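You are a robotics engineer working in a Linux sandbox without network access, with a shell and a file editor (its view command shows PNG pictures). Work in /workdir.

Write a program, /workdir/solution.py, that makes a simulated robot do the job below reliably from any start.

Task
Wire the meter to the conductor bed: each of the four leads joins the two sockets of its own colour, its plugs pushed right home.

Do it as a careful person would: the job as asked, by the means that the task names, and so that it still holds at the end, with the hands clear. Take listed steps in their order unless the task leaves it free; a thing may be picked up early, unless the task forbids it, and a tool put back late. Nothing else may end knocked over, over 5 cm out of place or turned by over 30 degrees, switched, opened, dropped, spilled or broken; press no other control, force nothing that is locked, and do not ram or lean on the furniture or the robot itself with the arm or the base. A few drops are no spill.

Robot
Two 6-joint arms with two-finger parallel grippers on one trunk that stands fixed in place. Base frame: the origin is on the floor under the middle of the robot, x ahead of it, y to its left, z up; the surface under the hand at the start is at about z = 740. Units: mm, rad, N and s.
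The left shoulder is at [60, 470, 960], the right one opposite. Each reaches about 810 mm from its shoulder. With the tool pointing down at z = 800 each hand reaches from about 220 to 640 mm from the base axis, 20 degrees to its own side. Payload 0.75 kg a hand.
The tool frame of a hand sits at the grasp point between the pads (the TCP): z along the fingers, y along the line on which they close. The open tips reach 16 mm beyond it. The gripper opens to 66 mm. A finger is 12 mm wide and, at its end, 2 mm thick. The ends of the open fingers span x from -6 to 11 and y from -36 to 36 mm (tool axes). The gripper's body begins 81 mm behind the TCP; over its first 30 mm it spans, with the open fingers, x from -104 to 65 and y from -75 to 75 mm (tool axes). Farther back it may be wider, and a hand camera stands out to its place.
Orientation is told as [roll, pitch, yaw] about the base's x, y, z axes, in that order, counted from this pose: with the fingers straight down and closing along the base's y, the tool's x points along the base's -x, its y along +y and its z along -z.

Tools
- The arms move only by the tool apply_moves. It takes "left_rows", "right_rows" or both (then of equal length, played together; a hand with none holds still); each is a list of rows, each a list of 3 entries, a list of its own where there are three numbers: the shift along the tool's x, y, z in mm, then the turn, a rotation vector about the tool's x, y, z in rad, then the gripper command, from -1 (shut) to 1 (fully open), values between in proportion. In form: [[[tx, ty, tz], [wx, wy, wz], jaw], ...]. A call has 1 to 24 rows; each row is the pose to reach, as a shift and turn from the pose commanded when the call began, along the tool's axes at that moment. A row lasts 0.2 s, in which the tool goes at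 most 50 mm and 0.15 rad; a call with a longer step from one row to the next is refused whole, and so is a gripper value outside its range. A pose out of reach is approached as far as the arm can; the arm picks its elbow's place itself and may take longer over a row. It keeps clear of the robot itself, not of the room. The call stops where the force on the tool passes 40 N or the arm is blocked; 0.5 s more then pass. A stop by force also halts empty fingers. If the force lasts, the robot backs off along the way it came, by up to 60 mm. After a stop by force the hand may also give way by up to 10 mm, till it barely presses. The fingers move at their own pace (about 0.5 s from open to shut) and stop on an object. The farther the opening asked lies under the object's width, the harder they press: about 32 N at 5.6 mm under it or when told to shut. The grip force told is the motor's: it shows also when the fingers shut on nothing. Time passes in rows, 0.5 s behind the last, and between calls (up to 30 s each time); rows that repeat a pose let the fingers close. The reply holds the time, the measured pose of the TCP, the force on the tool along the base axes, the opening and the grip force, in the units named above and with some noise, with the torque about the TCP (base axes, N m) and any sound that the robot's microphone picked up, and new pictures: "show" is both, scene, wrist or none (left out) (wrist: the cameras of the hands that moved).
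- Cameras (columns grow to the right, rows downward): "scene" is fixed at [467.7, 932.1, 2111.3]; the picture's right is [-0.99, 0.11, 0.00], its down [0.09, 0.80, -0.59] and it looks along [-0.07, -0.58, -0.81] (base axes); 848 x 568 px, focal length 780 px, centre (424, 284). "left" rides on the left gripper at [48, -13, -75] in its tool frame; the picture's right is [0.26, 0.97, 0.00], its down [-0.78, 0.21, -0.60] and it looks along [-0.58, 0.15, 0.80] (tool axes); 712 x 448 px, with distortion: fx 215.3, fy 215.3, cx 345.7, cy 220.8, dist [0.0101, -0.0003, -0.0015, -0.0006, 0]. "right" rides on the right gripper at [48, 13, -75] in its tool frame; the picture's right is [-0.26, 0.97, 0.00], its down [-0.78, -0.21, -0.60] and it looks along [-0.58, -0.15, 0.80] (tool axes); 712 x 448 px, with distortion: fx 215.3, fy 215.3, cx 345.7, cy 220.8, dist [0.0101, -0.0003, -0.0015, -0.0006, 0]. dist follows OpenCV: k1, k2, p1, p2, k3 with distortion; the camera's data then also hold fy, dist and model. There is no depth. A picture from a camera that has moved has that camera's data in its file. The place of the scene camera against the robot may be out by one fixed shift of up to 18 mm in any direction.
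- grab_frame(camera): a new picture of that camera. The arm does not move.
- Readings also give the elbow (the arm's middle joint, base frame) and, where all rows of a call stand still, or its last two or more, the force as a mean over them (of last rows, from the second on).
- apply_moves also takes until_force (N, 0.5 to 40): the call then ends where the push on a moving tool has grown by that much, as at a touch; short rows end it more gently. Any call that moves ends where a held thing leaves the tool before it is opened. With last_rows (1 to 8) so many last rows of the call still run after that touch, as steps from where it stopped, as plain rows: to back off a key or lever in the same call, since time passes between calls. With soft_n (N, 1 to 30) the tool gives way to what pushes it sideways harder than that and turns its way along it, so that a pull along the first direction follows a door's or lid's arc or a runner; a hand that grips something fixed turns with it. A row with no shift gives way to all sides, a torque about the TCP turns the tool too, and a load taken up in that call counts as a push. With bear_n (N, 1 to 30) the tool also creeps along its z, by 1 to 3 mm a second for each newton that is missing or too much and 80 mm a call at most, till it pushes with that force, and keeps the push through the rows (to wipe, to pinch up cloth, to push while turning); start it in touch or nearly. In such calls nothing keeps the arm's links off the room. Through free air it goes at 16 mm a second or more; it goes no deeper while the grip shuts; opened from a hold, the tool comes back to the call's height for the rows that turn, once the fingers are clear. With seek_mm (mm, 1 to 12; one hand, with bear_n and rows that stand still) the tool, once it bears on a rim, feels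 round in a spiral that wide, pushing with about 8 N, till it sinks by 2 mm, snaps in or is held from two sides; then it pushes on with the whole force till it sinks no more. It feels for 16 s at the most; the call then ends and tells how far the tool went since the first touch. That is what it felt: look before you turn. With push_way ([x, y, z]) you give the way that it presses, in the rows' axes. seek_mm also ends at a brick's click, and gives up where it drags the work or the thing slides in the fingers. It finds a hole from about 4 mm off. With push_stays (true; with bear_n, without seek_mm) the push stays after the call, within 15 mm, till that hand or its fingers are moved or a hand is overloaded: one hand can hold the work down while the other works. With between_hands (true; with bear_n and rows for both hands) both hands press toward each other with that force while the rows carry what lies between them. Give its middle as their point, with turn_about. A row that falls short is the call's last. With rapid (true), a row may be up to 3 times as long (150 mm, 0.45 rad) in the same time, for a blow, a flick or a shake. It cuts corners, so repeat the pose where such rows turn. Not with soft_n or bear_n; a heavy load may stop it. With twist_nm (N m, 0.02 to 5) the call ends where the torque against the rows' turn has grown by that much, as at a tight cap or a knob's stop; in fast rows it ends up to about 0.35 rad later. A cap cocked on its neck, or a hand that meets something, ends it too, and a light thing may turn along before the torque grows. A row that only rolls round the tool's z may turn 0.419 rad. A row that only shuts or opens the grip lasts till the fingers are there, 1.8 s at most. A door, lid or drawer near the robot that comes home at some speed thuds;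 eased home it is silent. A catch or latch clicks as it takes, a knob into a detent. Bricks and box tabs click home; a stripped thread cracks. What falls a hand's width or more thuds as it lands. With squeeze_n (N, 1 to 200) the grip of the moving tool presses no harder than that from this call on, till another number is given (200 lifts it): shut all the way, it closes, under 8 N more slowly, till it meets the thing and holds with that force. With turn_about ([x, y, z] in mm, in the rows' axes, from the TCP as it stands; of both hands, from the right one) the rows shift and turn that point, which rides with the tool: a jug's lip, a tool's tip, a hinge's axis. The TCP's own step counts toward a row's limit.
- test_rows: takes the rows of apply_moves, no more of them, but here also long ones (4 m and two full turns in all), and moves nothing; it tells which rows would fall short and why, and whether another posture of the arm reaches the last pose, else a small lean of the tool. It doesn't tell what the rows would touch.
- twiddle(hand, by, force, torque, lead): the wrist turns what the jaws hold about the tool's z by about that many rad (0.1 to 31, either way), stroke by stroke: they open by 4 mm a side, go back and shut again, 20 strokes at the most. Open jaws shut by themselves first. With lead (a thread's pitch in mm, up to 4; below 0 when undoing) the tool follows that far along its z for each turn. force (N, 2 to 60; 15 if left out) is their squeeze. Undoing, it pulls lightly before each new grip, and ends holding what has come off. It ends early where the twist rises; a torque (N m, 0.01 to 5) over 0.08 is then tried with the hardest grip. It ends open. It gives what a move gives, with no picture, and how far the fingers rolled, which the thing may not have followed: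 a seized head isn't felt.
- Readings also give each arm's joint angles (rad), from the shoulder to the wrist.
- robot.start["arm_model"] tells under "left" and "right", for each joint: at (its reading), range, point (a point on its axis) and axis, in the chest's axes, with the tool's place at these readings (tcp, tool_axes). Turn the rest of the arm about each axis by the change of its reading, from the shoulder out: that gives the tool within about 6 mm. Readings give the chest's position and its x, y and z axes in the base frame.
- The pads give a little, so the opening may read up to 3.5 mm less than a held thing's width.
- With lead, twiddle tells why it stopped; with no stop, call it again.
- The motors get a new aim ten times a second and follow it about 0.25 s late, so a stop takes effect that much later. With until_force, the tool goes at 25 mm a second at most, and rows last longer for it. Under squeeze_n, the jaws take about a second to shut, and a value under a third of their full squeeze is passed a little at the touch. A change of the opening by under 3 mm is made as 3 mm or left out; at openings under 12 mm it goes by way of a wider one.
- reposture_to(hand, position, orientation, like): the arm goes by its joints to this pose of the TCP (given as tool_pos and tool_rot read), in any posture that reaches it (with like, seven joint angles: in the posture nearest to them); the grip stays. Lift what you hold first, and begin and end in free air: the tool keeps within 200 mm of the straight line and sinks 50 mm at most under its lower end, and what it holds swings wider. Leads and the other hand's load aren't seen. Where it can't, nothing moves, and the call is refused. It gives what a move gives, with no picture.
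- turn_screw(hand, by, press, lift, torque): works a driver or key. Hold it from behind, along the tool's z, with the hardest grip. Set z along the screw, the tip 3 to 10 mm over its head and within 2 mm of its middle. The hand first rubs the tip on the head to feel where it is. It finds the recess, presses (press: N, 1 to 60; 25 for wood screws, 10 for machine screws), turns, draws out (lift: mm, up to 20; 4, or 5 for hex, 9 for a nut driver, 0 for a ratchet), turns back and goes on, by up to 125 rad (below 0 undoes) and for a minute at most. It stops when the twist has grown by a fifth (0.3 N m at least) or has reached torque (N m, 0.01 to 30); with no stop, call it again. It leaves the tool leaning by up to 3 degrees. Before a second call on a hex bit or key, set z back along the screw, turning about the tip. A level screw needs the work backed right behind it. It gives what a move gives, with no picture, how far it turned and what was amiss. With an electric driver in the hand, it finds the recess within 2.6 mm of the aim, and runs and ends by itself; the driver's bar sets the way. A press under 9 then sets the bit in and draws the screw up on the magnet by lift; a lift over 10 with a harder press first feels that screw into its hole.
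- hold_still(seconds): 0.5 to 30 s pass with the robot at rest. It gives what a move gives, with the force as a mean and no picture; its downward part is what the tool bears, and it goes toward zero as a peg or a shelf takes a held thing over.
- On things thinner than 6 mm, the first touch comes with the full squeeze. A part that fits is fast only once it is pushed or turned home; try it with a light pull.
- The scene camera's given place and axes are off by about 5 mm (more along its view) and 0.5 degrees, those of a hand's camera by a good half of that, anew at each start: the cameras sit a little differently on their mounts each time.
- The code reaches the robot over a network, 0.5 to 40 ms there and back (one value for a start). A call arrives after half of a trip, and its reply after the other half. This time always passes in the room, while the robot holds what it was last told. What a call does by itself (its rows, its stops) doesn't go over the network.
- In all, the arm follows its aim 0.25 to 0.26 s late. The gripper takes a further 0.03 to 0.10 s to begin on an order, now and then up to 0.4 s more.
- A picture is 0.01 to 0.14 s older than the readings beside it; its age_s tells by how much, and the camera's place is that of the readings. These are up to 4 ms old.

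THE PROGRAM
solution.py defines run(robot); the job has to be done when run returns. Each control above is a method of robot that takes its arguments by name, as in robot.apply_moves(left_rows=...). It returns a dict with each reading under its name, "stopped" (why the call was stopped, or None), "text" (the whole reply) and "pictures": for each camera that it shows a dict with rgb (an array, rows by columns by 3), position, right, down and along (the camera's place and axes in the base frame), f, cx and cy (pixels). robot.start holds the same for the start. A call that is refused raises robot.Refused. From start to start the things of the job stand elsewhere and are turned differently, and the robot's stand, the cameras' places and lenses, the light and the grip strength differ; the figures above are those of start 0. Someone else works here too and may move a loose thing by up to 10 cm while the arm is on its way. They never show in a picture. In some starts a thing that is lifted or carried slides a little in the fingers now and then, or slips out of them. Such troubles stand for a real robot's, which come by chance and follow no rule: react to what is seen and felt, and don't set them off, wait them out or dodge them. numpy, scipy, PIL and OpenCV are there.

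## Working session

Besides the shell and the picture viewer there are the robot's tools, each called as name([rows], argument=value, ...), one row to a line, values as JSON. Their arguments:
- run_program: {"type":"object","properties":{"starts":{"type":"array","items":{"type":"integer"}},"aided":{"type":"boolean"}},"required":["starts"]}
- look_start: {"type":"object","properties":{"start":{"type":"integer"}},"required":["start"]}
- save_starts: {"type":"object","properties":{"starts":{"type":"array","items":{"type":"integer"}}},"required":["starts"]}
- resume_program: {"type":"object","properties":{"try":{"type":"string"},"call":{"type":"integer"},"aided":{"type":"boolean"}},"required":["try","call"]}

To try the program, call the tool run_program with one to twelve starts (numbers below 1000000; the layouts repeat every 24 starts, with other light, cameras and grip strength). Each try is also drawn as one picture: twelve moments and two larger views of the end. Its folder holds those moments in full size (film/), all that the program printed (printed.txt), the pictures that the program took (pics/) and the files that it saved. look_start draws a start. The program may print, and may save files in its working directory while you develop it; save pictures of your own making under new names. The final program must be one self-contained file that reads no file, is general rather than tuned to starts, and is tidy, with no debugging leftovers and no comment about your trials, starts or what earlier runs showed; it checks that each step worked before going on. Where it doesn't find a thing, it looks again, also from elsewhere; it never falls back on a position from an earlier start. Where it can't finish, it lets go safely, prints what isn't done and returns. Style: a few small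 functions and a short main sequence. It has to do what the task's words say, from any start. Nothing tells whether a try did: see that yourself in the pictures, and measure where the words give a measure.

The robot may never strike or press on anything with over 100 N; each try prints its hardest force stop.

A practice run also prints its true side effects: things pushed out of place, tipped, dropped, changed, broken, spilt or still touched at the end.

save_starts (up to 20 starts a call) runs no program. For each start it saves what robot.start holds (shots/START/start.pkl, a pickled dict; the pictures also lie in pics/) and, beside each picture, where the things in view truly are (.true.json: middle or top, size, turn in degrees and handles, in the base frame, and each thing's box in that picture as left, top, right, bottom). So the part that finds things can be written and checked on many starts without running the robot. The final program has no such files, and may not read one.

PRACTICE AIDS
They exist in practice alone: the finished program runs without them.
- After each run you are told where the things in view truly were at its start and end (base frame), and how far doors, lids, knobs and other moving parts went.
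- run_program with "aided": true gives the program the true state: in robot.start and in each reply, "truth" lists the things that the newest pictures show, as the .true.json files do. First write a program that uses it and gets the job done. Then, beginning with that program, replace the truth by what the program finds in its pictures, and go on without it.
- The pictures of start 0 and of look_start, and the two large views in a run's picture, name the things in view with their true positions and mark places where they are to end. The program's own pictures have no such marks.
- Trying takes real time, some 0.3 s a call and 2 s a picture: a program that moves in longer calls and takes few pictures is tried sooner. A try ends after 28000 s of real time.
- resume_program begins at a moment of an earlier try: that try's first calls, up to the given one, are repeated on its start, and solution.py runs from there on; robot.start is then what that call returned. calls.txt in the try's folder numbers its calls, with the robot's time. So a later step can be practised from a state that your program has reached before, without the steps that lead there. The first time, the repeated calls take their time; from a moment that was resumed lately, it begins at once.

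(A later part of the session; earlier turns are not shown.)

```bash
cd /workdir && wc -l dev/main.py && sed -n 1,400p dev/main.py
```

```text
1189 dev/main.py
"""Wire the meter to the conductor bed: every lead joins the two sockets of its own colour.

Sockets and plugs are found with the hand cameras by fitting their outlines. A plug is taken from the
table, lined up with its socket as seen between the fingers, eased in, pressed home and checked.
"""
from contextlib import suppress
from dataclasses import dataclass

import cv2
import numpy as np
from scipy import ndimage
from scipy.optimize import least_squares
from scipy.spatial.transform import Rotation

COLOURS = ("blue", "black", "red", "yellow")
UP = np.array([0.0, 0.0, 1.0])
DOWN = np.diag([-1.0, 1.0, -1.0])
TABLE = 740.0
PLATE_X, PLATE_Z = 180.0, 830.0  # front and top of the robot's own base plate
CASE_HEIGHT = 105.0

# Plug: pin length, and radius against the distance behind its shoulder. Socket: the coloured ring's radii.
PIN, BARREL = 16.0, 6.2
PROFILE = ([0.0, 29.0, 32.0, 43.0], [BARREL, BARREL, 4.1, 2.6])
RING_OUTER, RING_INNER = 11.1, 5.05
CORD, SLACK = 2.0, 330.0  # a cord's radius, and how far a free end may safely be drawn from the plugged one

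# One finger in tool axes, y counted from its pad: corners of its hull, and the edges that its camera sees.
FINGER = np.array([(-1.5, 0, 16), (7.5, 0, 16), (7.5, 2, 16), (-17.7, 4.8, -24), (17, 18, -24), (-30, 7.5, -48),
                   (27, 5.5, -46), (25, 26, -46), (-30, 36, -60), (20, 26, -66), (-30, 7, -80)])
FINGER_EDGES = np.array([[(-17.7, 4.8, -24), (-1.5, 0, 16)], [(0, 0, 16), (6, 0, 16)],
                         [(7.4, 4.3, 16), (11.1, 13.8, -4)]])
PALM = np.array([(-35, 75, -81), (35, 75, -81), (-104, 30, -81), (65, 30, -81)])

# The grip: the fingers lean towards the pin, so that their knuckles stay clear of the socket's panel.
LEAN = np.radians(22)
GRIP = np.array([0.9, 0.0, 11.8])
BEHIND = 17.0
THICK, AJAR, OPEN, WIDE = 12.6, 17.0, 26.0, 66.0  # openings; from the first on, more than a plug is in the grip

# The six moving joints: their places in the readings, their friction (rad) and their give (rad per N mm).
JOINTS = [0, 1, 3, 4, 5, 6]
FRICTION = np.array([2.0, 15.0, 8.0, 3.0, 4.5, 4.0]) / 1000
GIVE = 1 / np.array([80e3, 280e3, 350e3, 90e3, 110e3, 100e3])
SWING = 9200.0  # the most torque asked of the first joint; with more the arm counts as blocked
import pickle  #DBG
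np.set_printoptions(precision=2, suppress=True, linewidth=220)  #DBG
LIMIT = 1400  #DBG
DBG = dict(file=None, n=0, arm=None)  #DBG
def log(*a):  #DBG
    DBG["file"] = DBG["file"] or open("log.txt", "w")  #DBG
    print(f"{DBG['arm'].reply['time']:.0f}" if DBG["arm"] else "", *a, file=DBG["file"], flush=True)  #DBG
def truth(arm, colour, near):  #DBG
    t = [(t["centre"], t["tilt"], t.get("yaw")) for t in arm.reply.get("truth", []) if t["name"].startswith(colour) and "plug" in t["name"]]  #DBG
    return min(t, key=lambda t: np.linalg.norm(t[0] - near)) if t else ""  #DBG


class Setback(Exception):
    """A step did not work out."""


class Hemmed(Setback):
    """The plug that comes with this lies where it cannot be gripped cleanly."""


@dataclass(eq=False)
class Thing:
    """A plug (at its shoulder, way of its pin) or a socket (at its mouth, way into it)."""
    colour: str
    at: np.ndarray
    way: np.ndarray
    seen_by: object = None
    score: float = 1.0  # how well its picture matches
    crowded: float = 0.0
    gap: float = None  # of a socket: how far its plug seems to stand out; None while it is empty
    home: bool = False


# ---------------------------------------------------------------- geometry

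def unit(v):
    return v / np.linalg.norm(v, axis=-1, keepdims=True)


def turn(v):
    return Rotation.from_rotvec(v).as_matrix()


def turn_of(R):
    return Rotation.from_matrix(R).as_rotvec()


def heading(yaw, pitch=0.0):
    return np.array([np.cos(yaw) * np.cos(pitch), np.sin(yaw) * np.cos(pitch), np.sin(pitch)])


def angles(way):
    return np.arctan2(way[1], way[0]), np.arcsin(way[2])


def lattice(*ranges):
    return np.stack(np.meshgrid(*ranges, indexing="ij"), -1).reshape(-1, len(ranges)).astype(float)


def around(size, step):
    return np.arange(-(size // step), size // step + 1) * step


def hand_axes(yaw, lean=0.0, roll=0.0):
    """Tool axes for a level pin of this yaw: the fingers lean towards the pin and are rolled about it."""
    return Rotation.from_euler("yxz", [-lean, roll, yaw]).as_matrix() @ DOWN


def pin_way(lean):
    return np.array([-np.cos(lean), 0.0, np.sin(lean)])


def both_sides(points):
    return np.r_[points, points * [1, -1, 1]]


def lookup(image, uv):
    return ndimage.map_coordinates(image, [uv[..., 1], uv[..., 0]], order=1)


# ---------------------------------------------------------------- pictures

class View:
    """A hand camera's picture with its place, its colours and the part that the fingers leave free."""

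    def __init__(self, picture, p, R, width, offset, skew):
        self.p, self.R, self.width = p, R, width
        self.eye = p + (picture["position"] - p) @ skew - R @ offset
        self.axes = Rotation.from_matrix([picture[k] for k in ("right", "down", "along")]).as_matrix() @ skew
        self.focal = np.array([picture["f"], picture.get("fy", picture["f"])])
        self.centre = np.array([picture["cx"], picture["cy"]])
        self.dist = picture.get("dist", np.zeros(5))
        rgb = np.asarray(picture["rgb"], float)
        free = np.ones(rgb.shape[:2], np.uint8)
        for finger in np.split(both_sides(FINGER + [0, width / 2, 0]), 2):
            cv2.fillConvexPoly(free, cv2.convexHull(self.project(p + finger @ R.T).round().astype(np.int32)), 0)
        self.free = cv2.erode(free, np.ones((5, 5)), borderValue=0).astype(float)
        red, green, blue = tone = np.moveaxis(rgb / self.table_colour(rgb), 2, 0)
        light = tone.max(0)
        self.tint = {"blue": blue - 1.3 * red, "red": red - green, "yellow": green - blue}
        self.mask = {c: np.clip(tint / np.maximum(light, 0.3) / 0.35 - 0.65, 0, 1) for c, tint in self.tint.items()}
        light = np.maximum(tone[:2].max(0), 0.7 * blue)
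        shade = light / cv2.morphologyEx(light + 0.01, cv2.MORPH_CLOSE, np.ones((55, 55)))
        self.mask["black"] = np.clip((0.68 - shade) / 0.25, 0, 1) * (1 - np.max(list(self.mask.values()), 0))
        self.tint["black"] = -np.minimum(light, 0.7)
        self.rgb, self.lasts = rgb, []  #DBG

    def table_colour(self, rgb):
        uv = self.project(lattice(np.arange(230, 500, 4), around(500, 4), [TABLE]))
        uv = uv[lookup(self.free, uv) > 0.5].astype(int)
        seen = rgb[uv[:, 1], uv[:, 0]] if len(uv) > 20 else rgb[self.free > 0]
        return np.median(seen[seen.sum(1) >= 0.75 * np.percentile(seen.sum(1), 95)], 0) + 1e-3

    def project(self, points):
        ahead = (points - self.eye) @ self.axes.T
        x, y = np.moveaxis(np.clip(ahead[..., :2] / np.maximum(ahead[..., 2:], 1e-3), -4, 4), -1, 0)
        r = np.minimum(x * x + y * y, 9)
        k1, k2, p1, p2, k3 = self.dist
        gain = 1 + r * (k1 + r * (k2 + r * k3))
        return np.stack([x * gain + 2 * p1 * x * y + p2 * (r + 2 * x * x),
                         y * gain + 2 * p2 * x * y + p1 * (r + 2 * y * y)], -1) * self.focal + self.centre

    def shows(self, colour, points):
        """Per point: 0.5 where the colour shows, -0.5 where it does not, 0 where the point is hidden."""
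        return lookup((self.mask[colour] - 0.5) * self.free, self.project(points))

    def match(self, colour, inside, outside):
        return self.shows(colour, inside).mean(-1) - self.shows(colour, outside).mean(-1)


def find_edges(image, uv, along, reach):
    """Where the image falls most steeply across an outline: the places, the normals and the steepness."""
    normal = along[:, ::-1] * [-1, 1]
    steps = around(reach + 3, 0.25)
    line = uv[:, None] + steps[:, None] * normal[:, None]
    cut = sum(lookup(image, line + k * along[:, None]) for k in (-1, 0, 1)) / 3
    fall = -4 * ndimage.gaussian_filter1d(cut, 3, axis=1, order=1)
    best = np.argmax(fall[:, 12:-12], 1) + 12
    before, peak, after = (fall[np.arange(len(uv)), best + k] for k in (-1, 0, 1))
    shift = steps[best] + 0.125 * np.clip((before - after) / np.minimum(before - 2 * peak + after, -1e-6), -2, 2)
    return uv + shift[:, None] * normal, normal, peak


def fit(view, colour, outline, start, spread, reaches, prior=None, masked=True):
    """Adjust the parameters of an outline to the picture; gives them and the share of the outline that fits."""
    x = np.array(start, float)
    prior = x.copy() if prior is None else prior
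    for reach in reaches:
        points, ways = outline(x)
        uv = view.project(points)
        along = unit(view.project(points + 0.1 * ways) - uv + 1e-9)
        found, normal, steep = find_edges(view.tint[colour], uv, along, reach)
        seen = (np.minimum(lookup(view.free, found), lookup(view.free, uv)) > 0.9) | (not masked)
        if seen.sum() < 8:
            return x, 0.0
        used = seen & (steep > max(0.015, 0.25 * np.percentile(steep[seen], 80)))

        def misses(x):
            return ((view.project(outline(x)[0]) - found) * normal).sum(1)[used]

        def residuals(x):
            miss = misses(x)
            return np.r_[miss / (1 + (5 * miss / reach) ** 2) ** 0.25, 0.4 * (x - prior) / spread]

        x = least_squares(residuals, x, x_scale=spread, max_nfev=12).x
    view.lasts.append((view.project(outline(x)[0]), found, used, 0))  #DBG
    return x, (abs(misses(x)) < 0.8).sum() / max(seen.sum(), 0.5 * len(seen))


def finger_outline(view, offset):
    first, last = FINGER_EDGES[:, 0], FINGER_EDGES[:, 1]
    points = np.linspace(first, last, 11)[1:-1].reshape(-1, 3) + [0, view.width / 2, 0]
    ways = np.tile(unit(last - first), (9, 1))
    return view.p + (both_sides(points) + offset) @ view.R.T, np.r_[-ways, ways * [1, -1, 1]] @ view.R.T


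def plug_outline(eye, at, way):
    """Points and directions of a plug's silhouette: the rim of its shoulder, then its sides from there on."""
    side = unit(np.cross(way, eye - at))
    front = np.cross(side, way)
    ahead = (eye - at) @ way
    arc = np.radians(np.linspace(-50, 50, 9))[:, None]
    rim = at + BARREL * (np.sin(arc) * side - np.sign(ahead) * np.cos(arc) * front)
    rim_ways = np.sin(arc) * front + np.sign(ahead) * np.cos(arc) * side
    back = np.repeat(np.r_[np.linspace(2.5, 27.5, 12), 29.8, 31, np.linspace(34, 41, 5)], 2)[:, None]
    sign = np.resize([-1, 1], back.shape)
    radius = np.interp(back, *PROFILE)
    slope = (radius - np.interp(back + 0.1, *PROFILE)) / 0.1
    cos = np.clip((radius + slope * (ahead + back)) / ((eye - at) @ front), -0.95, 0.95)
    out = cos * front + sign * np.sqrt(1 - cos ** 2) * side
    return np.r_[rim, at - back * way + radius * out], np.r_[rim_ways, sign * (way + slope * out)]


def circle(at, way, radius, degrees):
    side = unit(np.cross(UP, way))
    arc = np.radians(degrees)[:, None]
    out = np.cos(arc) * side + np.sin(arc) * np.cross(way, side)
    return at + radius * out, np.cross(out, way)


def ring_outline(at, way, swell):
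    outer, outer_ways = circle(at, way, RING_OUTER + swell, np.arange(0, 360, 10))
    inner, inner_ways = circle(at, way, RING_INNER - swell, np.arange(0, 360, 20))
    return np.r_[outer, inner], np.r_[outer_ways, -inner_ways]


def plug_marks(view, at, way, marks):
    """Points given as (ahead of the shoulder, beside the axis), for many poses of a plug at once."""
    way = np.broadcast_to(way, at.shape)
    return at[:, None] + np.asarray(marks) @ np.stack([way, unit(np.cross(way, view.eye - at))], 1)


def plug_match(view, colour, at, way):
    inside = np.r_[lattice((-3, -10, -17, -24), (-4, 0, 4)), lattice((-33, -38, -43, -48), [0])]
    outside = np.r_[lattice((-3, -13, -23), (-10, 10)), lattice((-37, -44), (-7, 7)), lattice((9, 14, 20), (-4, 4))]
    return view.match(colour, plug_marks(view, at, way, inside), plug_marks(view, at, way, outside))


def overlaid(view, plug, height=0):
    """The share of a plug's barrel, or of the air above it, that shows the colour of another lead."""
    barrel = plug_marks(view, plug.at[None] + height * UP, plug.way, lattice(np.arange(-28, 0, 2), (-3, 0, 3)))
    return sum((view.shows(colour, barrel) > 0.1).mean() for colour in COLOURS if colour != plug.colour)


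def crowding(view, plug):
    """How much is in the way of a grip: up to 0.5 for things beside the plug, up to 1 more for a cord across it."""
    beside = plug_marks(view, plug.at[None], plug.way, lattice(around(12, 2) - BEHIND, (-17, -14, -11, 11, 14, 17)))
    taken = sum((view.shows(colour, beside) > 0.1).mean() for colour in COLOURS)
    return min(0.5, 2.5 * (taken + overlaid(view, plug, 15))) + min(1, 8 * overlaid(view, plug))


def lying_plugs(view, colour, spots):
    """The plugs of a colour that lie on the table at any of the spots."""
    def fitted(w, k):
        return fit(view, colour, lambda x: plug_outline(view.eye, x[:3], heading(*x[3:])),
                   [*spots[k] + 15 * ways[w], *angles(ways[w])], [15, 15, 15, 0.5, 0.05], (6, 4, 2, 2))

    spots = spots[view.shows(colour, spots[:, None] + lattice((-2.5, 2.5), (-2.5, 2.5), [0])).mean(1) > 0.2]
    ways = [heading(yaw) for yaw in np.arange(0, 2 * np.pi, np.pi / 16)]
    scores = np.array([plug_match(view, colour, spots + 15 * way, way) for way in ways])
    plugs = []
    while len(spots) and scores.max() > 0.65:
        w, k = np.unravel_index(scores.argmax(), scores.shape)
        offsets = spots - spots[k]
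        same = (abs(offsets @ ways[w]) < 25) & (abs(offsets @ np.cross(UP, ways[w])) < 8)
        x, quality = max(fitted(w, k), fitted(w - 16, np.argmax(same * scores[w - 16])), key=lambda found: found[1])
        if quality > 0.5 and abs(x[2] - spots[k, 2]) < 8 + 0.12 * np.linalg.norm(x[:3] - view.eye):
            plugs.append(Thing(colour, x[:3], heading(*x[3:]), score=min(quality, scores.max())))
            plugs[-1].crowded = crowding(view, plugs[-1])
            plugs[-1].dbg = np.array([quality, scores.max(), plugs[-1].crowded])  #DBG
        scores[:, same] = 0
    return plugs


def cord_pieces(view, colour, spots):
    """Straight pieces of a cord at any of the spots, each as the plug that would be gripped in the same way."""
    spots = spots - (BARREL - CORD) * UP
    spots = spots[view.shows(colour, spots) > 0]
    ways = [heading(yaw) for yaw in np.arange(0, np.pi, np.pi / 24)]
    lines = [lattice(around(15, 3), sides) for sides in ((-0.7, 0.7), (-7, -4.5), (4.5, 7))]
    shown = np.array([[view.shows(colour, plug_marks(view, spots, way, line)).mean(1) for way in ways] for line in lines])
    scores, pieces = shown[0] - shown[1:].max(0), []
    while len(spots) and scores.max() > 0.52:
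        w, k = np.unravel_index(scores.argmax(), scores.shape)
        for way in (ways[w], -ways[w]):
            pieces.append(Thing(colour, spots[k] + BEHIND * way + (BARREL - CORD) * UP, way))
            pieces[-1].crowded = crowding(view, pieces[-1])
            pieces[-1].dbg = np.array([scores.max(), pieces[-1].crowded])  #DBG
        scores[:, np.linalg.norm(spots - spots[k], axis=1) < 10] = 0
    return pieces


def find_rings(view, colour, spots, way, doubt=0.1):
    """The empty sockets of a colour at any of the spots, the clearest first."""
    marks = [circle(0, way, radius, np.arange(0, 360, step))[0] for radius, step in ((8, 30), (14.5, 30), (3.5, 90))]
    spots = spots[view.shows(colour, spots[:, None] + marks[0][::3]).max(1) > 0]
    scores = view.match(colour, spots[:, None] + marks[0], spots[:, None] + np.vstack(marks[1:]))
    while len(spots) and scores.max() > 0.35:
        best = spots[scores.argmax()]
        x, quality = fit(view, colour, lambda x: ring_outline(x[:3], heading(*x[3:5]), x[5]),
                         [*best, *angles(way), 0], [15, 15, 15, doubt, doubt, 0.3], (4, 3, 2))
        view.ring = np.array([quality, scores.max(), x[5]])  #DBG
        if quality > 0.7:
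            yield Thing(colour, x[:3], heading(*x[3:5]), score=quality)
        scores[np.linalg.norm(np.cross(spots - best, unit(best - view.eye)), axis=1) < 15] = 0


def held_plug(view, colour):
    """The plug between the fingers in tool axes, or None."""
    def pose(x):
        way = pin_way(LEAN + x[3]) + [0, x[4], 0]
        return GRIP + x[0] * way + [0, x[1], -x[2]], way

    def seen_pose(x):
        at, way = pose(x)
        return view.p + view.R @ at, view.R @ way

    starts = lattice(np.arange(2, 32, 2), [0], np.arange(-4, 9, 2), np.radians(around(45, 5)), [0])
    at, way = np.array([seen_pose(x) for x in starts]).transpose(1, 0, 2)
    scores = plug_match(view, colour, at, way)
    if scores.max() < 0.45:
        return None
    usual = np.array([BEHIND, 0, 0, 0, 0])
    fits = [fit(view, colour, lambda x: plug_outline(view.eye, *seen_pose(x)), start, [8, 1, 2, 0.15, 0.03],
                (5, 3, 2, 2), usual) for start in (usual, starts[scores.argmax()])]
    x, quality = max(fits, key=lambda found: found[1] - 0.3 * abs(found[0][3]))
    view.held = np.r_[x, quality, scores.max()]  #DBG
    return Thing(colour, *pose(x)) if quality > 0.6 else None


def seated_plug(view, socket):
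    """A socket as it shows with its plug in it, or None."""
    def outline(x):
        way = heading(*x[3:5])
        points, ways = plug_outline(view.eye, x[:3], way)
        arc, arc_ways = circle(x[:3] + x[5] * way, way, RING_OUTER, np.arange(-10, 191, 10))
        return np.r_[points[19:], arc], np.r_[ways[19:], arc_ways]

    spots = socket.at + lattice(np.arange(-16, 9, 2), around(16, 2), around(16, 4))
    scores = plug_match(view, socket.colour, spots, socket.way)
    if scores.max() < 0.5:
        return None
    x = spots[scores.argmax()]
    for _ in range(2):
        x, quality = max((fit(view, socket.colour, outline, [*x[:3], *angles(socket.way), gap],
                              [15, 15, 15, 0.03, 0.02, 5], (6, 4, 2, 2)) for gap in (0, 7)), key=lambda found: found[1])
    view.seated = np.r_[x, quality, scores.max()]  #DBG
    mouth = x[:3] + x[5] * heading(*x[3:5])
    if quality < 0.75 or not -4 < x[5] < PIN or np.linalg.norm(mouth - socket.at) > 22:
        return None
    return Thing(socket.colour, mouth, socket.way, gap=x[5])


# ---------------------------------------------------------------- arms

class Arm:
    """One arm. Its joints sag and stick, so each is aimed beyond the angle at which it is to stop."""

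    def __init__(self, robot, side):
        self.robot, self.side, self.sign = robot, side, 1 if side == "left" else -1
        model, chest = robot.start["arm_model"][side], np.array(robot.start["chest position"])
        self.zero, self.range, self.axes = (np.array(model[key])[JOINTS] for key in ("at", "range", "axis"))
        self.axes = unit(self.axes)
        self.points = np.array(model["point"])[JOINTS] + chest
        self.tcp = np.array(model["tcp"]) + chest
        self.tool = Rotation.from_matrix(np.transpose(model["tool_axes"])).as_matrix()
        self.offset, self.skew = np.zeros(3), np.eye(3)  # how the camera's place and the hand's axes are misread
        self.snapped = False
        self.note(robot.start)
        self.aim = self.q - 0.6 * self.lag(self.q)
        self.jaw, self.parked, self.other = WIDE, False, None

    def note(self, reply):
        self.reply = reply
        self.snapped |= "snap" in str(reply.get("heard"))
```

```bash
cd /workdir && sed -n 400,800p dev/main.py
```

```text
        self.snapped |= "snap" in str(reply.get("heard"))
        self.p = np.array(reply[self.side + "_tool_pos"], float)
        R = Rotation.from_euler("xyz", reply[self.side + "_tool_rot"]).as_matrix() @ DOWN
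        self.q = self.solve(self.p, R, np.array(reply[self.side + "_joint angles"])[JOINTS])[0]
        self.R, self.width = self.skew.T @ R, reply[self.side + "_width"]
        DBG["arm"] = self  #DBG
        if reply is not self.robot.start:  #DBG
            open("pics.txt", "a").write(f"{reply['time']} " * len(reply["pictures"]))  #DBG
            open("truth.txt", "a").write(repr((reply["time"], self.side, self.p.tolist(), [(t["name"][:3], t["centre"], t.get("corners")) for t in reply.get("truth", [])])) + "\n")  #DBG

    def pose(self, q):
        """Place, axes and Jacobian of the tool."""
        R, shift, axes, points = np.eye(3), np.zeros(3), [], []
        for step, axis, point in zip(turn(self.axes * (q - self.zero)[:, None]), self.axes, self.points):
            axes.append(R @ axis)
            points.append(R @ point + shift)
            shift, R = R @ (point - step @ point) + shift, R @ step
        p = R @ self.tcp + shift
        return p, R @ self.tool, np.c_[np.cross(axes, p - np.array(points)), 200 * np.array(axes)].T

    def solve(self, p, R, q):
        for _ in range(25):
            at, axes, J = self.pose(q)
            miss = np.r_[p - at, 200 * turn_of(R @ axes.T)]
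            if np.linalg.norm(miss) < 0.01:
                break
            step = np.linalg.solve(J.T @ J + np.eye(6), J.T @ miss)
            q = np.clip(q + step * min(1, 0.3 / abs(step).max()), *self.range.T)
        return q, np.linalg.norm(miss) < 1

    def route(self, q, p, R, step, swing):
        """Joint angles along the straight way to a pose, turning the way round that the wrist allows."""
        ends = []
        for at, axes in (self.pose(q)[:2], (p, R)):
            lean, roll, yaw = Rotation.from_matrix(axes @ DOWN).as_euler("yxz")
            ends.append(np.r_[at, (yaw + np.pi + self.sign * 0.8) % (2 * np.pi) - np.pi - self.sign * 0.8, -lean, roll])
        change = ends[1] - ends[0]
        count = int(max(np.linalg.norm(change[:3]) / step, np.linalg.norm(change[3:]) / swing)) + 1
        route = []
        for pose in np.linspace(*ends, count + 1)[1:]:
            q, reached = self.solve(pose[:3], hand_axes(*pose[3:]), q)
            route.append(q)
        return route if reached else None

    def ease(self, p, R):
        """How freely the arm moves at a pose: 0 out of reach, 55 at best."""
        route = self.route(self.zero, p, self.skew @ R, 150, 0.6)
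        if route is None or abs(route[-1][:, None] - self.range).min() < 0.08:
            return 0.0
        return min(55.0, np.linalg.svd(self.pose(route[-1])[2], compute_uv=False)[-1])

    def lag(self, q, way=0.0):
        stretch = np.linalg.norm((self.pose(q)[0] - self.points[0])[:2])
        return np.array([0, 0.027 + 5e-5 * (stretch - 450), 0, 0, 0, 0]) - way * FRICTION

    def send(self, aims, show="none"):
        if not self.other.parked and not self.parked:
            self.other.park()
        fine = [self.aim]
        for aim in aims:
            (p0, R0, _), (p, R, _) = self.pose(fine[-1]), self.pose(aim)
            count = int(max(np.linalg.norm(p - p0) / 40, np.linalg.norm(turn_of(R0.T @ R)) / 0.125, abs(aim - fine[-1]).max() / 0.25)) + 1
            fine += list(np.linspace(fine[-1], aim, count + 1)[1:])
        for first in range(1, len(fine), 24):
            p0, R0, _ = self.pose(self.aim)
            batch = fine[first:first + 24]
            rows = [[(R0.T @ (p - p0)).tolist(), turn_of(R0.T @ R).tolist(), self.jaw / 33 - 1]
                    for p, R, _ in map(self.pose, batch)]
            last = first + 24 >= len(fine)
            try:
                self.note(self.robot.apply_moves(**{self.side + "_rows": rows}, show=show if last else "none"))
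            except self.robot.Refused as refusal:
                raise Setback("the move was refused") from refusal
            self.aim = batch[-1]
            if self.reply["stopped"]:
                log("STOP", self.reply["stopped"], self.p)  #DBG
                self.aim = self.q - self.lag(self.q)
                return False
        return True

    def go(self, p, R, step=24, show="none"):
        route = self.route(self.q, p, self.skew @ R, step, 0.1)
        if route is None:
            raise Setback("the place is out of reach")
        rest, aim, way, aims = self.q, self.aim, np.zeros(6), []
        for q in route:
            moves = (abs(q - rest) > 0.0012) | ((q - rest) * way > 0)
            way, rest = np.where(moves, np.sign(q - rest), way), np.where(moves, q, rest)
            aim = np.where(moves, q - self.lag(q, way), aim)
            aims.append(aim)
        if not self.send(aims + [aim], show):
            raise Setback("the move was stopped")
        self.aim = aim + 0.6 * np.clip(self.q - rest, -0.02, 0.02)

    def press(self, way, force, down=0.0):
        """Load the joints so that the tool pushes with this force, and slides along the way if it can."""
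        J = self.pose(self.q)[2]
        motion = np.linalg.solve(J, np.r_[way, 0, 0, 0])
        side, torque = np.cross(UP, way), force * way @ J[:3, 0]
        load = force * way - down * UP - side * (torque - np.clip(torque, -SWING, SWING)) / (side @ J[:3, 0])
        aim = self.q - self.lag(self.q, np.clip(2000 * motion, -1, 1)) + GIVE * (load @ J[:3])
        return self.send(list(np.linspace(self.aim, aim, 4)[1:]) + [aim] * 2)

    def relax(self):
        self.send([self.q - self.lag(self.q)] * 2)

    def grip(self, jaw):
        self.jaw = jaw
        if not self.send([self.aim] * 3):
            self.send([self.aim] * 3)

    def holds(self):
        return self.jaw == 0 and self.width > 8

    def view(self):
        width = self.width + 1.4 * self.holds()
        return View(self.reply["pictures"][self.side], self.p, self.R, width, self.offset, self.skew)

    def trim(self, ring, way):
        """Learn how the hand's axes are misread from a ring that is known to face this way; gives its place."""
        slant = turn(np.cross(way, ring.way))
        self.skew, self.R = self.skew @ slant, slant.T @ self.R
        return self.p + (ring.at - self.p) @ slant

    def look(self, p, R, step=24):
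        self.go(p, R, step, "wrist")
        return self.view()

    def park(self):
        self.parked = True
        if self.p[2] < TABLE + 130:
            self.go(np.r_[np.clip(self.p[0] - 20, 260, 440), self.p[1], TABLE + 140], self.R)
        self.go(np.array([320, 340 * self.sign, TABLE + 220]), hand_axes(0))

    def find_fingers(self):
        """Learn how the camera sits on its mount from where the open fingers show."""
        view = self.view()
        starts = [np.zeros(3), [-5, 0, 6], [5, 0, -6]]
        self.offset = max((fit(view, "black", lambda x: finger_outline(view, x), start, [10, 10, 10],
                               (20, 12, 6, 3, 2), np.zeros(3), masked=False) for start in starts), key=lambda f: f[1])[0]


# ---------------------------------------------------------------- planning

def nearest(things, at):
    return min(things, key=lambda thing: np.linalg.norm(thing.at - at))


def unfinished(sockets):
    return sorted({socket.colour for socket in sockets if socket.gap is None})


def before_panels(p, sockets, room):
    """The place nearest to p that leaves this room in front of the panels."""
    socket = nearest(sockets, p)
    p = p - max(0, room - (socket.at - p) @ socket.way) * socket.way
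    return np.r_[max(p[0], PLATE_X + 65), p[1:]]


def roomy(arm, p, R, sockets, room):
    """A pose near a wanted one that keeps off the panels and is within the arm's reach."""
    p = before_panels(p, sockets, room)
    places = np.linspace(p, [340, 250 * arm.sign, p[2]], 16)
    return next((place for place in places if arm.ease(place, R) > 8), p), R


def clearance(p, R, sockets):
    """The least room between the open hand and the panels, the plugs in them and the robot's plate."""
    corners = np.r_[FINGER + [0, OPEN / 2, 0], PALM]
    points = p + both_sides(np.r_[corners, (corners + corners[2]) / 2]) @ R.T
    rooms = [np.maximum(points[:, 0] - PLATE_X, points[:, 2] - PLATE_Z)]
    panel = nearest(sockets, p)
    rooms.append(np.maximum((panel.at - points) @ panel.way, points[:, 2] - TABLE - CASE_HEIGHT))
    for socket in sockets:
        if socket.gap is not None:
            for back in (10, 30, 50):
                rooms.append(np.linalg.norm(points - socket.at + back * socket.way, axis=1) - 12)
    return np.min(rooms)


def grip_pose(plug, lean, roll):
    """The tool pose in which the fingertips are just on the table on both sides of a lying plug."""
    R = hand_axes(angles(plug.way)[0], lean, roll)
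    depth = (BARREL - (BARREL + 2) * abs(np.sin(roll))) / np.cos(roll)
    lowest = FINGER[1] if lean > 0 else FINGER[0]
    hold = np.array([FINGER[1, 0] / 2 + FINGER[0, 0] / 2, 0, 16])
    upward = np.array([-np.sin(lean), 0, -np.cos(lean)])
    hold = hold + ((lowest - hold) @ upward + depth) * upward
    return plug.at - BEHIND * plug.way - R @ hold, R


def plan_grip(arm, plug, sockets, most_roll=30):
    """The cost, lean and roll of the best grip on a lying plug; the cost is endless where there is none."""
    options = []
    for lean, roll in lattice(np.degrees([LEAN]).tolist() + [8, -8], around(most_roll, 10)):
        pose = grip_pose(plug, *np.radians([lean, roll]))
        cost = abs(roll) + 2 * abs(np.degrees(LEAN) - lean) + 3 * max(0, 15 - clearance(*pose, sockets))
        options.append((cost, *np.radians([lean, roll])))
    best = (np.inf, LEAN, 0.0)
    for cost, lean, roll in sorted(options):
        if cost < best[0]:
            ease = arm.ease(*grip_pose(plug, lean, roll))
            best = min(best, (cost + max(0, 35 - ease) if ease > 12 else np.inf, lean, roll))
    return best


def plan_roll(arm, at, way):
    """The roll with which the arm best holds a plug in a pose, and the ease of it."""
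    options = []
    for roll in np.radians(around(30, 10)):
        R = hand_axes(angles(way)[0], LEAN, roll)
        options.append((arm.ease(at - R @ (GRIP + BEHIND * pin_way(LEAN)), R) - 35 * abs(roll), roll))
    return max(options)


def lever(arm, socket):
    """How far beside the shoulder the push on a socket passes; from far across the arm cannot push hard."""
    return abs(np.cross(socket.at - arm.points[0], socket.way)[2])


def margin(plug, sockets):
    """How far a plug lies from the table's edge or from the panels, where it would be hard to get."""
    return min(plug.at[0] - PLATE_X, nearest(sockets, plug.at).at[0] + 35 - plug.at[0])


def in_lane(thing, socket, length):
    """Whether a thing lies in front of a socket, where the cord from it comes down."""
    offset = socket.at - thing.at + BEHIND * thing.way
    return -20 < offset @ socket.way < length and abs(np.cross(offset, socket.way)[2]) < 38


def urgency(plug, plugs, sockets):
    """How soon a plug should be taken. Of a loose lead, the end that is left lying swings away from the other."""
    least = min(margin(other, sockets) for other in plugs if other.colour == plug.colour)
    if any(socket.colour == plug.colour and socket.gap is not None for socket in sockets):
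        return 40 - 0.3 * least
    return -0.3 * least - 2 * (margin(plug, sockets) - least)


def choose_socket(arm, plug, plugs, sockets):
    """The cost of the best socket for a plug, and the socket; that is None where the plug must change hands."""
    options = [(60 + 200 * all(s.gap is None for s in sockets if s.colour == plug.colour), None)]
    for socket in sockets:
        if socket.colour == plug.colour and socket.gap is None and lever(arm, socket) < 515:
            covered = {other.colour for other in plugs if in_lane(other, socket, 220)} - {plug.colour}
            if plan_roll(arm, socket.at, socket.way)[0] > 12:
                options = [option for option in options if option[1]]
                options.append((70 * len(covered) + 0.05 * np.linalg.norm(socket.at - plug.at), socket))
    return min(options, key=lambda option: option[0])


def choose_job(arms, plugs, sockets, failures):
    """The arm, plug and socket to take on next, or None."""
    jobs = []
    for plug in (plug for plug in plugs if plug.colour in unfinished(sockets)):
        failed = [arm for arm, other in failures
                  if other.colour == plug.colour and np.linalg.norm(other.at - plug.at) < 40]
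        for arm in arms if len(failed) < 3 else []:
            grip, (cost, socket) = plan_grip(arm, plug, sockets)[0], choose_socket(arm, plug, plugs, sockets)
            if grip == np.inf:
                grip, cost = 250 + lever(arm, Thing(plug.colour, plug.at, heading(0))), 0
            cost += grip + 60 * plug.crowded + 100 * (1 - plug.score) + 60 * (len(failed) + failed.count(arm))
            cost += 0.1 * np.linalg.norm(plug.at[:2] - arm.points[0, :2]) - urgency(plug, plugs, sockets)
            jobs.append((cost, arm, plug, socket))
    log("  jobs", [(round(j[0]), j[1].side[0], j[2].colour, j[2].at[:2].round(), j[3] and round(j[3].at[1])) for j in sorted(jobs, key=lambda j: j[0])[:8]])  #DBG
    return min(jobs, key=lambda job: job[0])[1:] if jobs else None


def clear_spot(views, sockets, near, sides):
    """A place for a plug between the edge and the panels and between two values of y, clear of what the views show."""
    front = nearest(sockets, near).at[0] - 114
    places = lattice(np.arange(290, max(front, 300), 10), np.arange(min(sides), max(sides) + 1, 10), [TABLE + BARREL])
    patch = lattice(around(60, 4), around(48, 4), [0])
    weight = np.exp(-(patch[:, 0] / 40) ** 2 - (patch[:, 1] / 28) ** 2)
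    taken = sum((view.shows(colour, places[:, None] + patch) > 0) @ weight for view in views for colour in COLOURS)
    return places[np.argmin(taken + 0.03 * np.linalg.norm(places - near, axis=1))]


# ---------------------------------------------------------------- looking

def inspect(arm, socket):
    """Look at a socket from close by: note where it is, and whether its plug is missing or stands well out."""
    R = hand_axes(angles(socket.way)[0], LEAN, plan_roll(arm, socket.at, socket.way)[1])
    arm.jaw, arm.parked = WIDE, False
    for side, height in ((0, 40), (12, 55), (-12, 30)):
        p = socket.at - 55 * socket.way + [0, side, height]
        view = arm.look(np.r_[p[:2], max(p[2], TABLE + 70)], R)
        filled = seated_plug(view, socket) if socket.seen_by else None
        spots = socket.at + lattice(around(20, 20), around(36, 2), around(36, 2))
        ring = None if filled else next(find_rings(view, socket.colour, spots, socket.way), None)
        log("inspect", arm.side, socket.colour, socket.at, "seated", getattr(view, "seated", None), "ring", ring and (ring.at, ring.way, view.ring), truth(arm, socket.colour, socket.at) if socket.gap is not None else "")  #DBG
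        if filled:
            socket.at, socket.gap = filled.at, filled.gap
        elif ring and ring.score > (0.75 if socket.gap is None else 0.9):
            socket.at, socket.gap, socket.home = arm.trim(ring, socket.way), None, False
        else:
            continue
        socket.seen_by = arm
        return True
    return False


def handiest(arms, socket):
    return min(arms, key=lambda arm: lever(arm, socket))


def spot_sockets(arm, p, sockets):
    """Look at the panels from a place, and add the sockets that are new and stand in line with the others."""
    arm.jaw, arm.parked = 0, False
    view = arm.look(p, hand_axes(0, np.radians(40)))
    spots = lattice((450, 490, 530, 570), around(540, 2), np.arange(TABLE + 10, TABLE + 80, 2))
    rings = [ring for colour in COLOURS for ring in find_rings(view, colour, spots, heading(0))]
    log("rings", arm.side, [(r.colour, r.at.round()) for r in rings])  #DBG
    row = [thing.at for thing in sockets + rings if thing.colour != "black"]
    for ring in sorted(rings, key=lambda ring: -arm.sign * ring.at[1]) if len(row) > 1 else []:
        known = [socket.at for socket in sockets if socket.colour == ring.colour]
        new = len(known) < 2 and all(np.linalg.norm(at - ring.at) > 100 for at in known)
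        in_line = (abs(ring.at - np.median(row, 0))[[0, 2]] < 30).all()
        socket = Thing(ring.colour, ring.at, heading(0))
        if new and in_line and lever(arm, socket) < 515 and inspect(arm, socket):
            sockets.append(socket)


def find_sockets(arms):
    """All sockets that can be found. They stand in one row, which tells the way into them."""
    sockets = []
    for x, y, z in ((370, 170, 160), (360, 330, 150), (360, 40, 140), (400, 240, 130), (320, 420, 150), (400, 100, 150)):
        for arm in arms:
            if len(sockets) < 2 * len(COLOURS):
                with suppress(Setback):
                    spot_sockets(arm, np.array([x, y * arm.sign, TABLE + z]), sockets)
    if len(sockets) > 4:
        x, y, _ = np.transpose([socket.at for socket in sockets])
        for socket in sockets:
            socket.way = heading(-np.arctan(np.polyfit(y, x, 1)[0]))
    log("sockets", [(s.colour, s.at.round()) for s in sockets], sockets[0].way)  #DBG
    return sockets


def survey(arm, sockets, wide=False):
    """Views of the arm's side of the table."""
    places = ((0, 320), (-130, 320), (-150, 20), (-20, 20), (-70, 180)) if wide else ((0, 120), (-125, 120))
    front = min(420, min(socket.at[0] for socket in sockets) - 70)
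    arm.jaw, arm.parked = 0, False
    views = []
    for x, y in places if unfinished(sockets) else []:
        with suppress(Setback):
            p = np.array([max(front + x, 270), y * arm.sign, TABLE + 200])
            views.append(arm.look(p, hand_axes(0, np.radians(0 if x else 8))))
    return views


def loose_plugs(views, sockets):
    """The plugs that the views show lying on the table. One plug may come up several times."""
    spots = lattice(np.arange(PLATE_X, 580, 2), around(560, 2), [TABLE + BARREL])
    plugs = []
    for view in views:
        for plug in (plug for colour in unfinished(sockets) for plug in lying_plugs(view, colour, spots)):
            ray = unit(plug.at - view.eye)
            stuck = any(s.colour == plug.colour and s.gap is not None and plug.way @ s.way > 0.9 and
                        np.linalg.norm(np.cross(s.at - view.eye, ray)) < 40 for s in sockets)
            plug.at = view.eye + ray * (TABLE + BARREL - view.eye[2]) / ray[2]
            plug.way = heading(angles(plug.way)[0])
            if not stuck and plug.at[0] > PLATE_X and (margin(plug, sockets) > 75 or plug.score > 0.74):
                plugs.append(plug)
    log("survey", [(p.colour, p.at[:2].round(), round(np.degrees(angles(p.way)[0])), p.dbg) for p in plugs])  #DBG
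    return plugs


def free_pieces(view, colour, sockets, middle, size):
    """The pieces of a cord near a place that lie on the open table, not hanging from a socket."""
    spots = np.r_[middle[:2], TABLE + BARREL] + lattice(around(size, 1.5), around(size, 1.5), [0])
    spots = spots[(spots[:, 0] > PLATE_X + 30) & (spots[:, 0] < nearest(sockets, middle).at[0] - 20)]
    return [piece for piece in cord_pieces(view, colour, spots)
            if not any(s.colour == colour and s.gap is not None and in_lane(piece, s, 150) for s in sockets)]


def hidden_plug(views, colour, sockets):
    """Where a plug that does not show is likely to be: beyond where its cord runs off the open table."""
    pieces = [piece for view in views for piece in free_pieces(view, colour, sockets, view.p, 200)]
    if not pieces:
        return None
    piece = min(pieces, key=lambda piece: margin(piece, sockets))
    log("hidden", colour, piece.at, piece.way, len(pieces))  #DBG
    return Thing(colour, piece.at + 230 * piece.way, piece.way, score=0.0)


def find_again(view, plug, span, find=lying_plugs):
    """The plug or piece of cord in a view that agrees best with one seen before, or None."""
    spots = plug.at - BEHIND * plug.way + lattice(around(span, 2), around(span, 2), [0])
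    found = find(view, plug.colour, spots)
    log("  again", span, [(p.at, round(np.degrees(angles(p.way)[0])), p.dbg) for p in found[:4]], truth(DBG["arm"], plug.colour, plug.at))  #DBG
    return min(found, key=lambda other: np.linalg.norm(other.at - plug.at) - 10 * other.way @ plug.way, default=None)


# ---------------------------------------------------------------- handling

def hover_over(arm, plug, sockets):
    """Find a plug again from above it, also where it has been moved meanwhile."""
    for height, span in ((65, 60), (130, 130), (65, 60), (65, 60)):
        cost, lean, roll = plan_grip(arm, plug, sockets)
```

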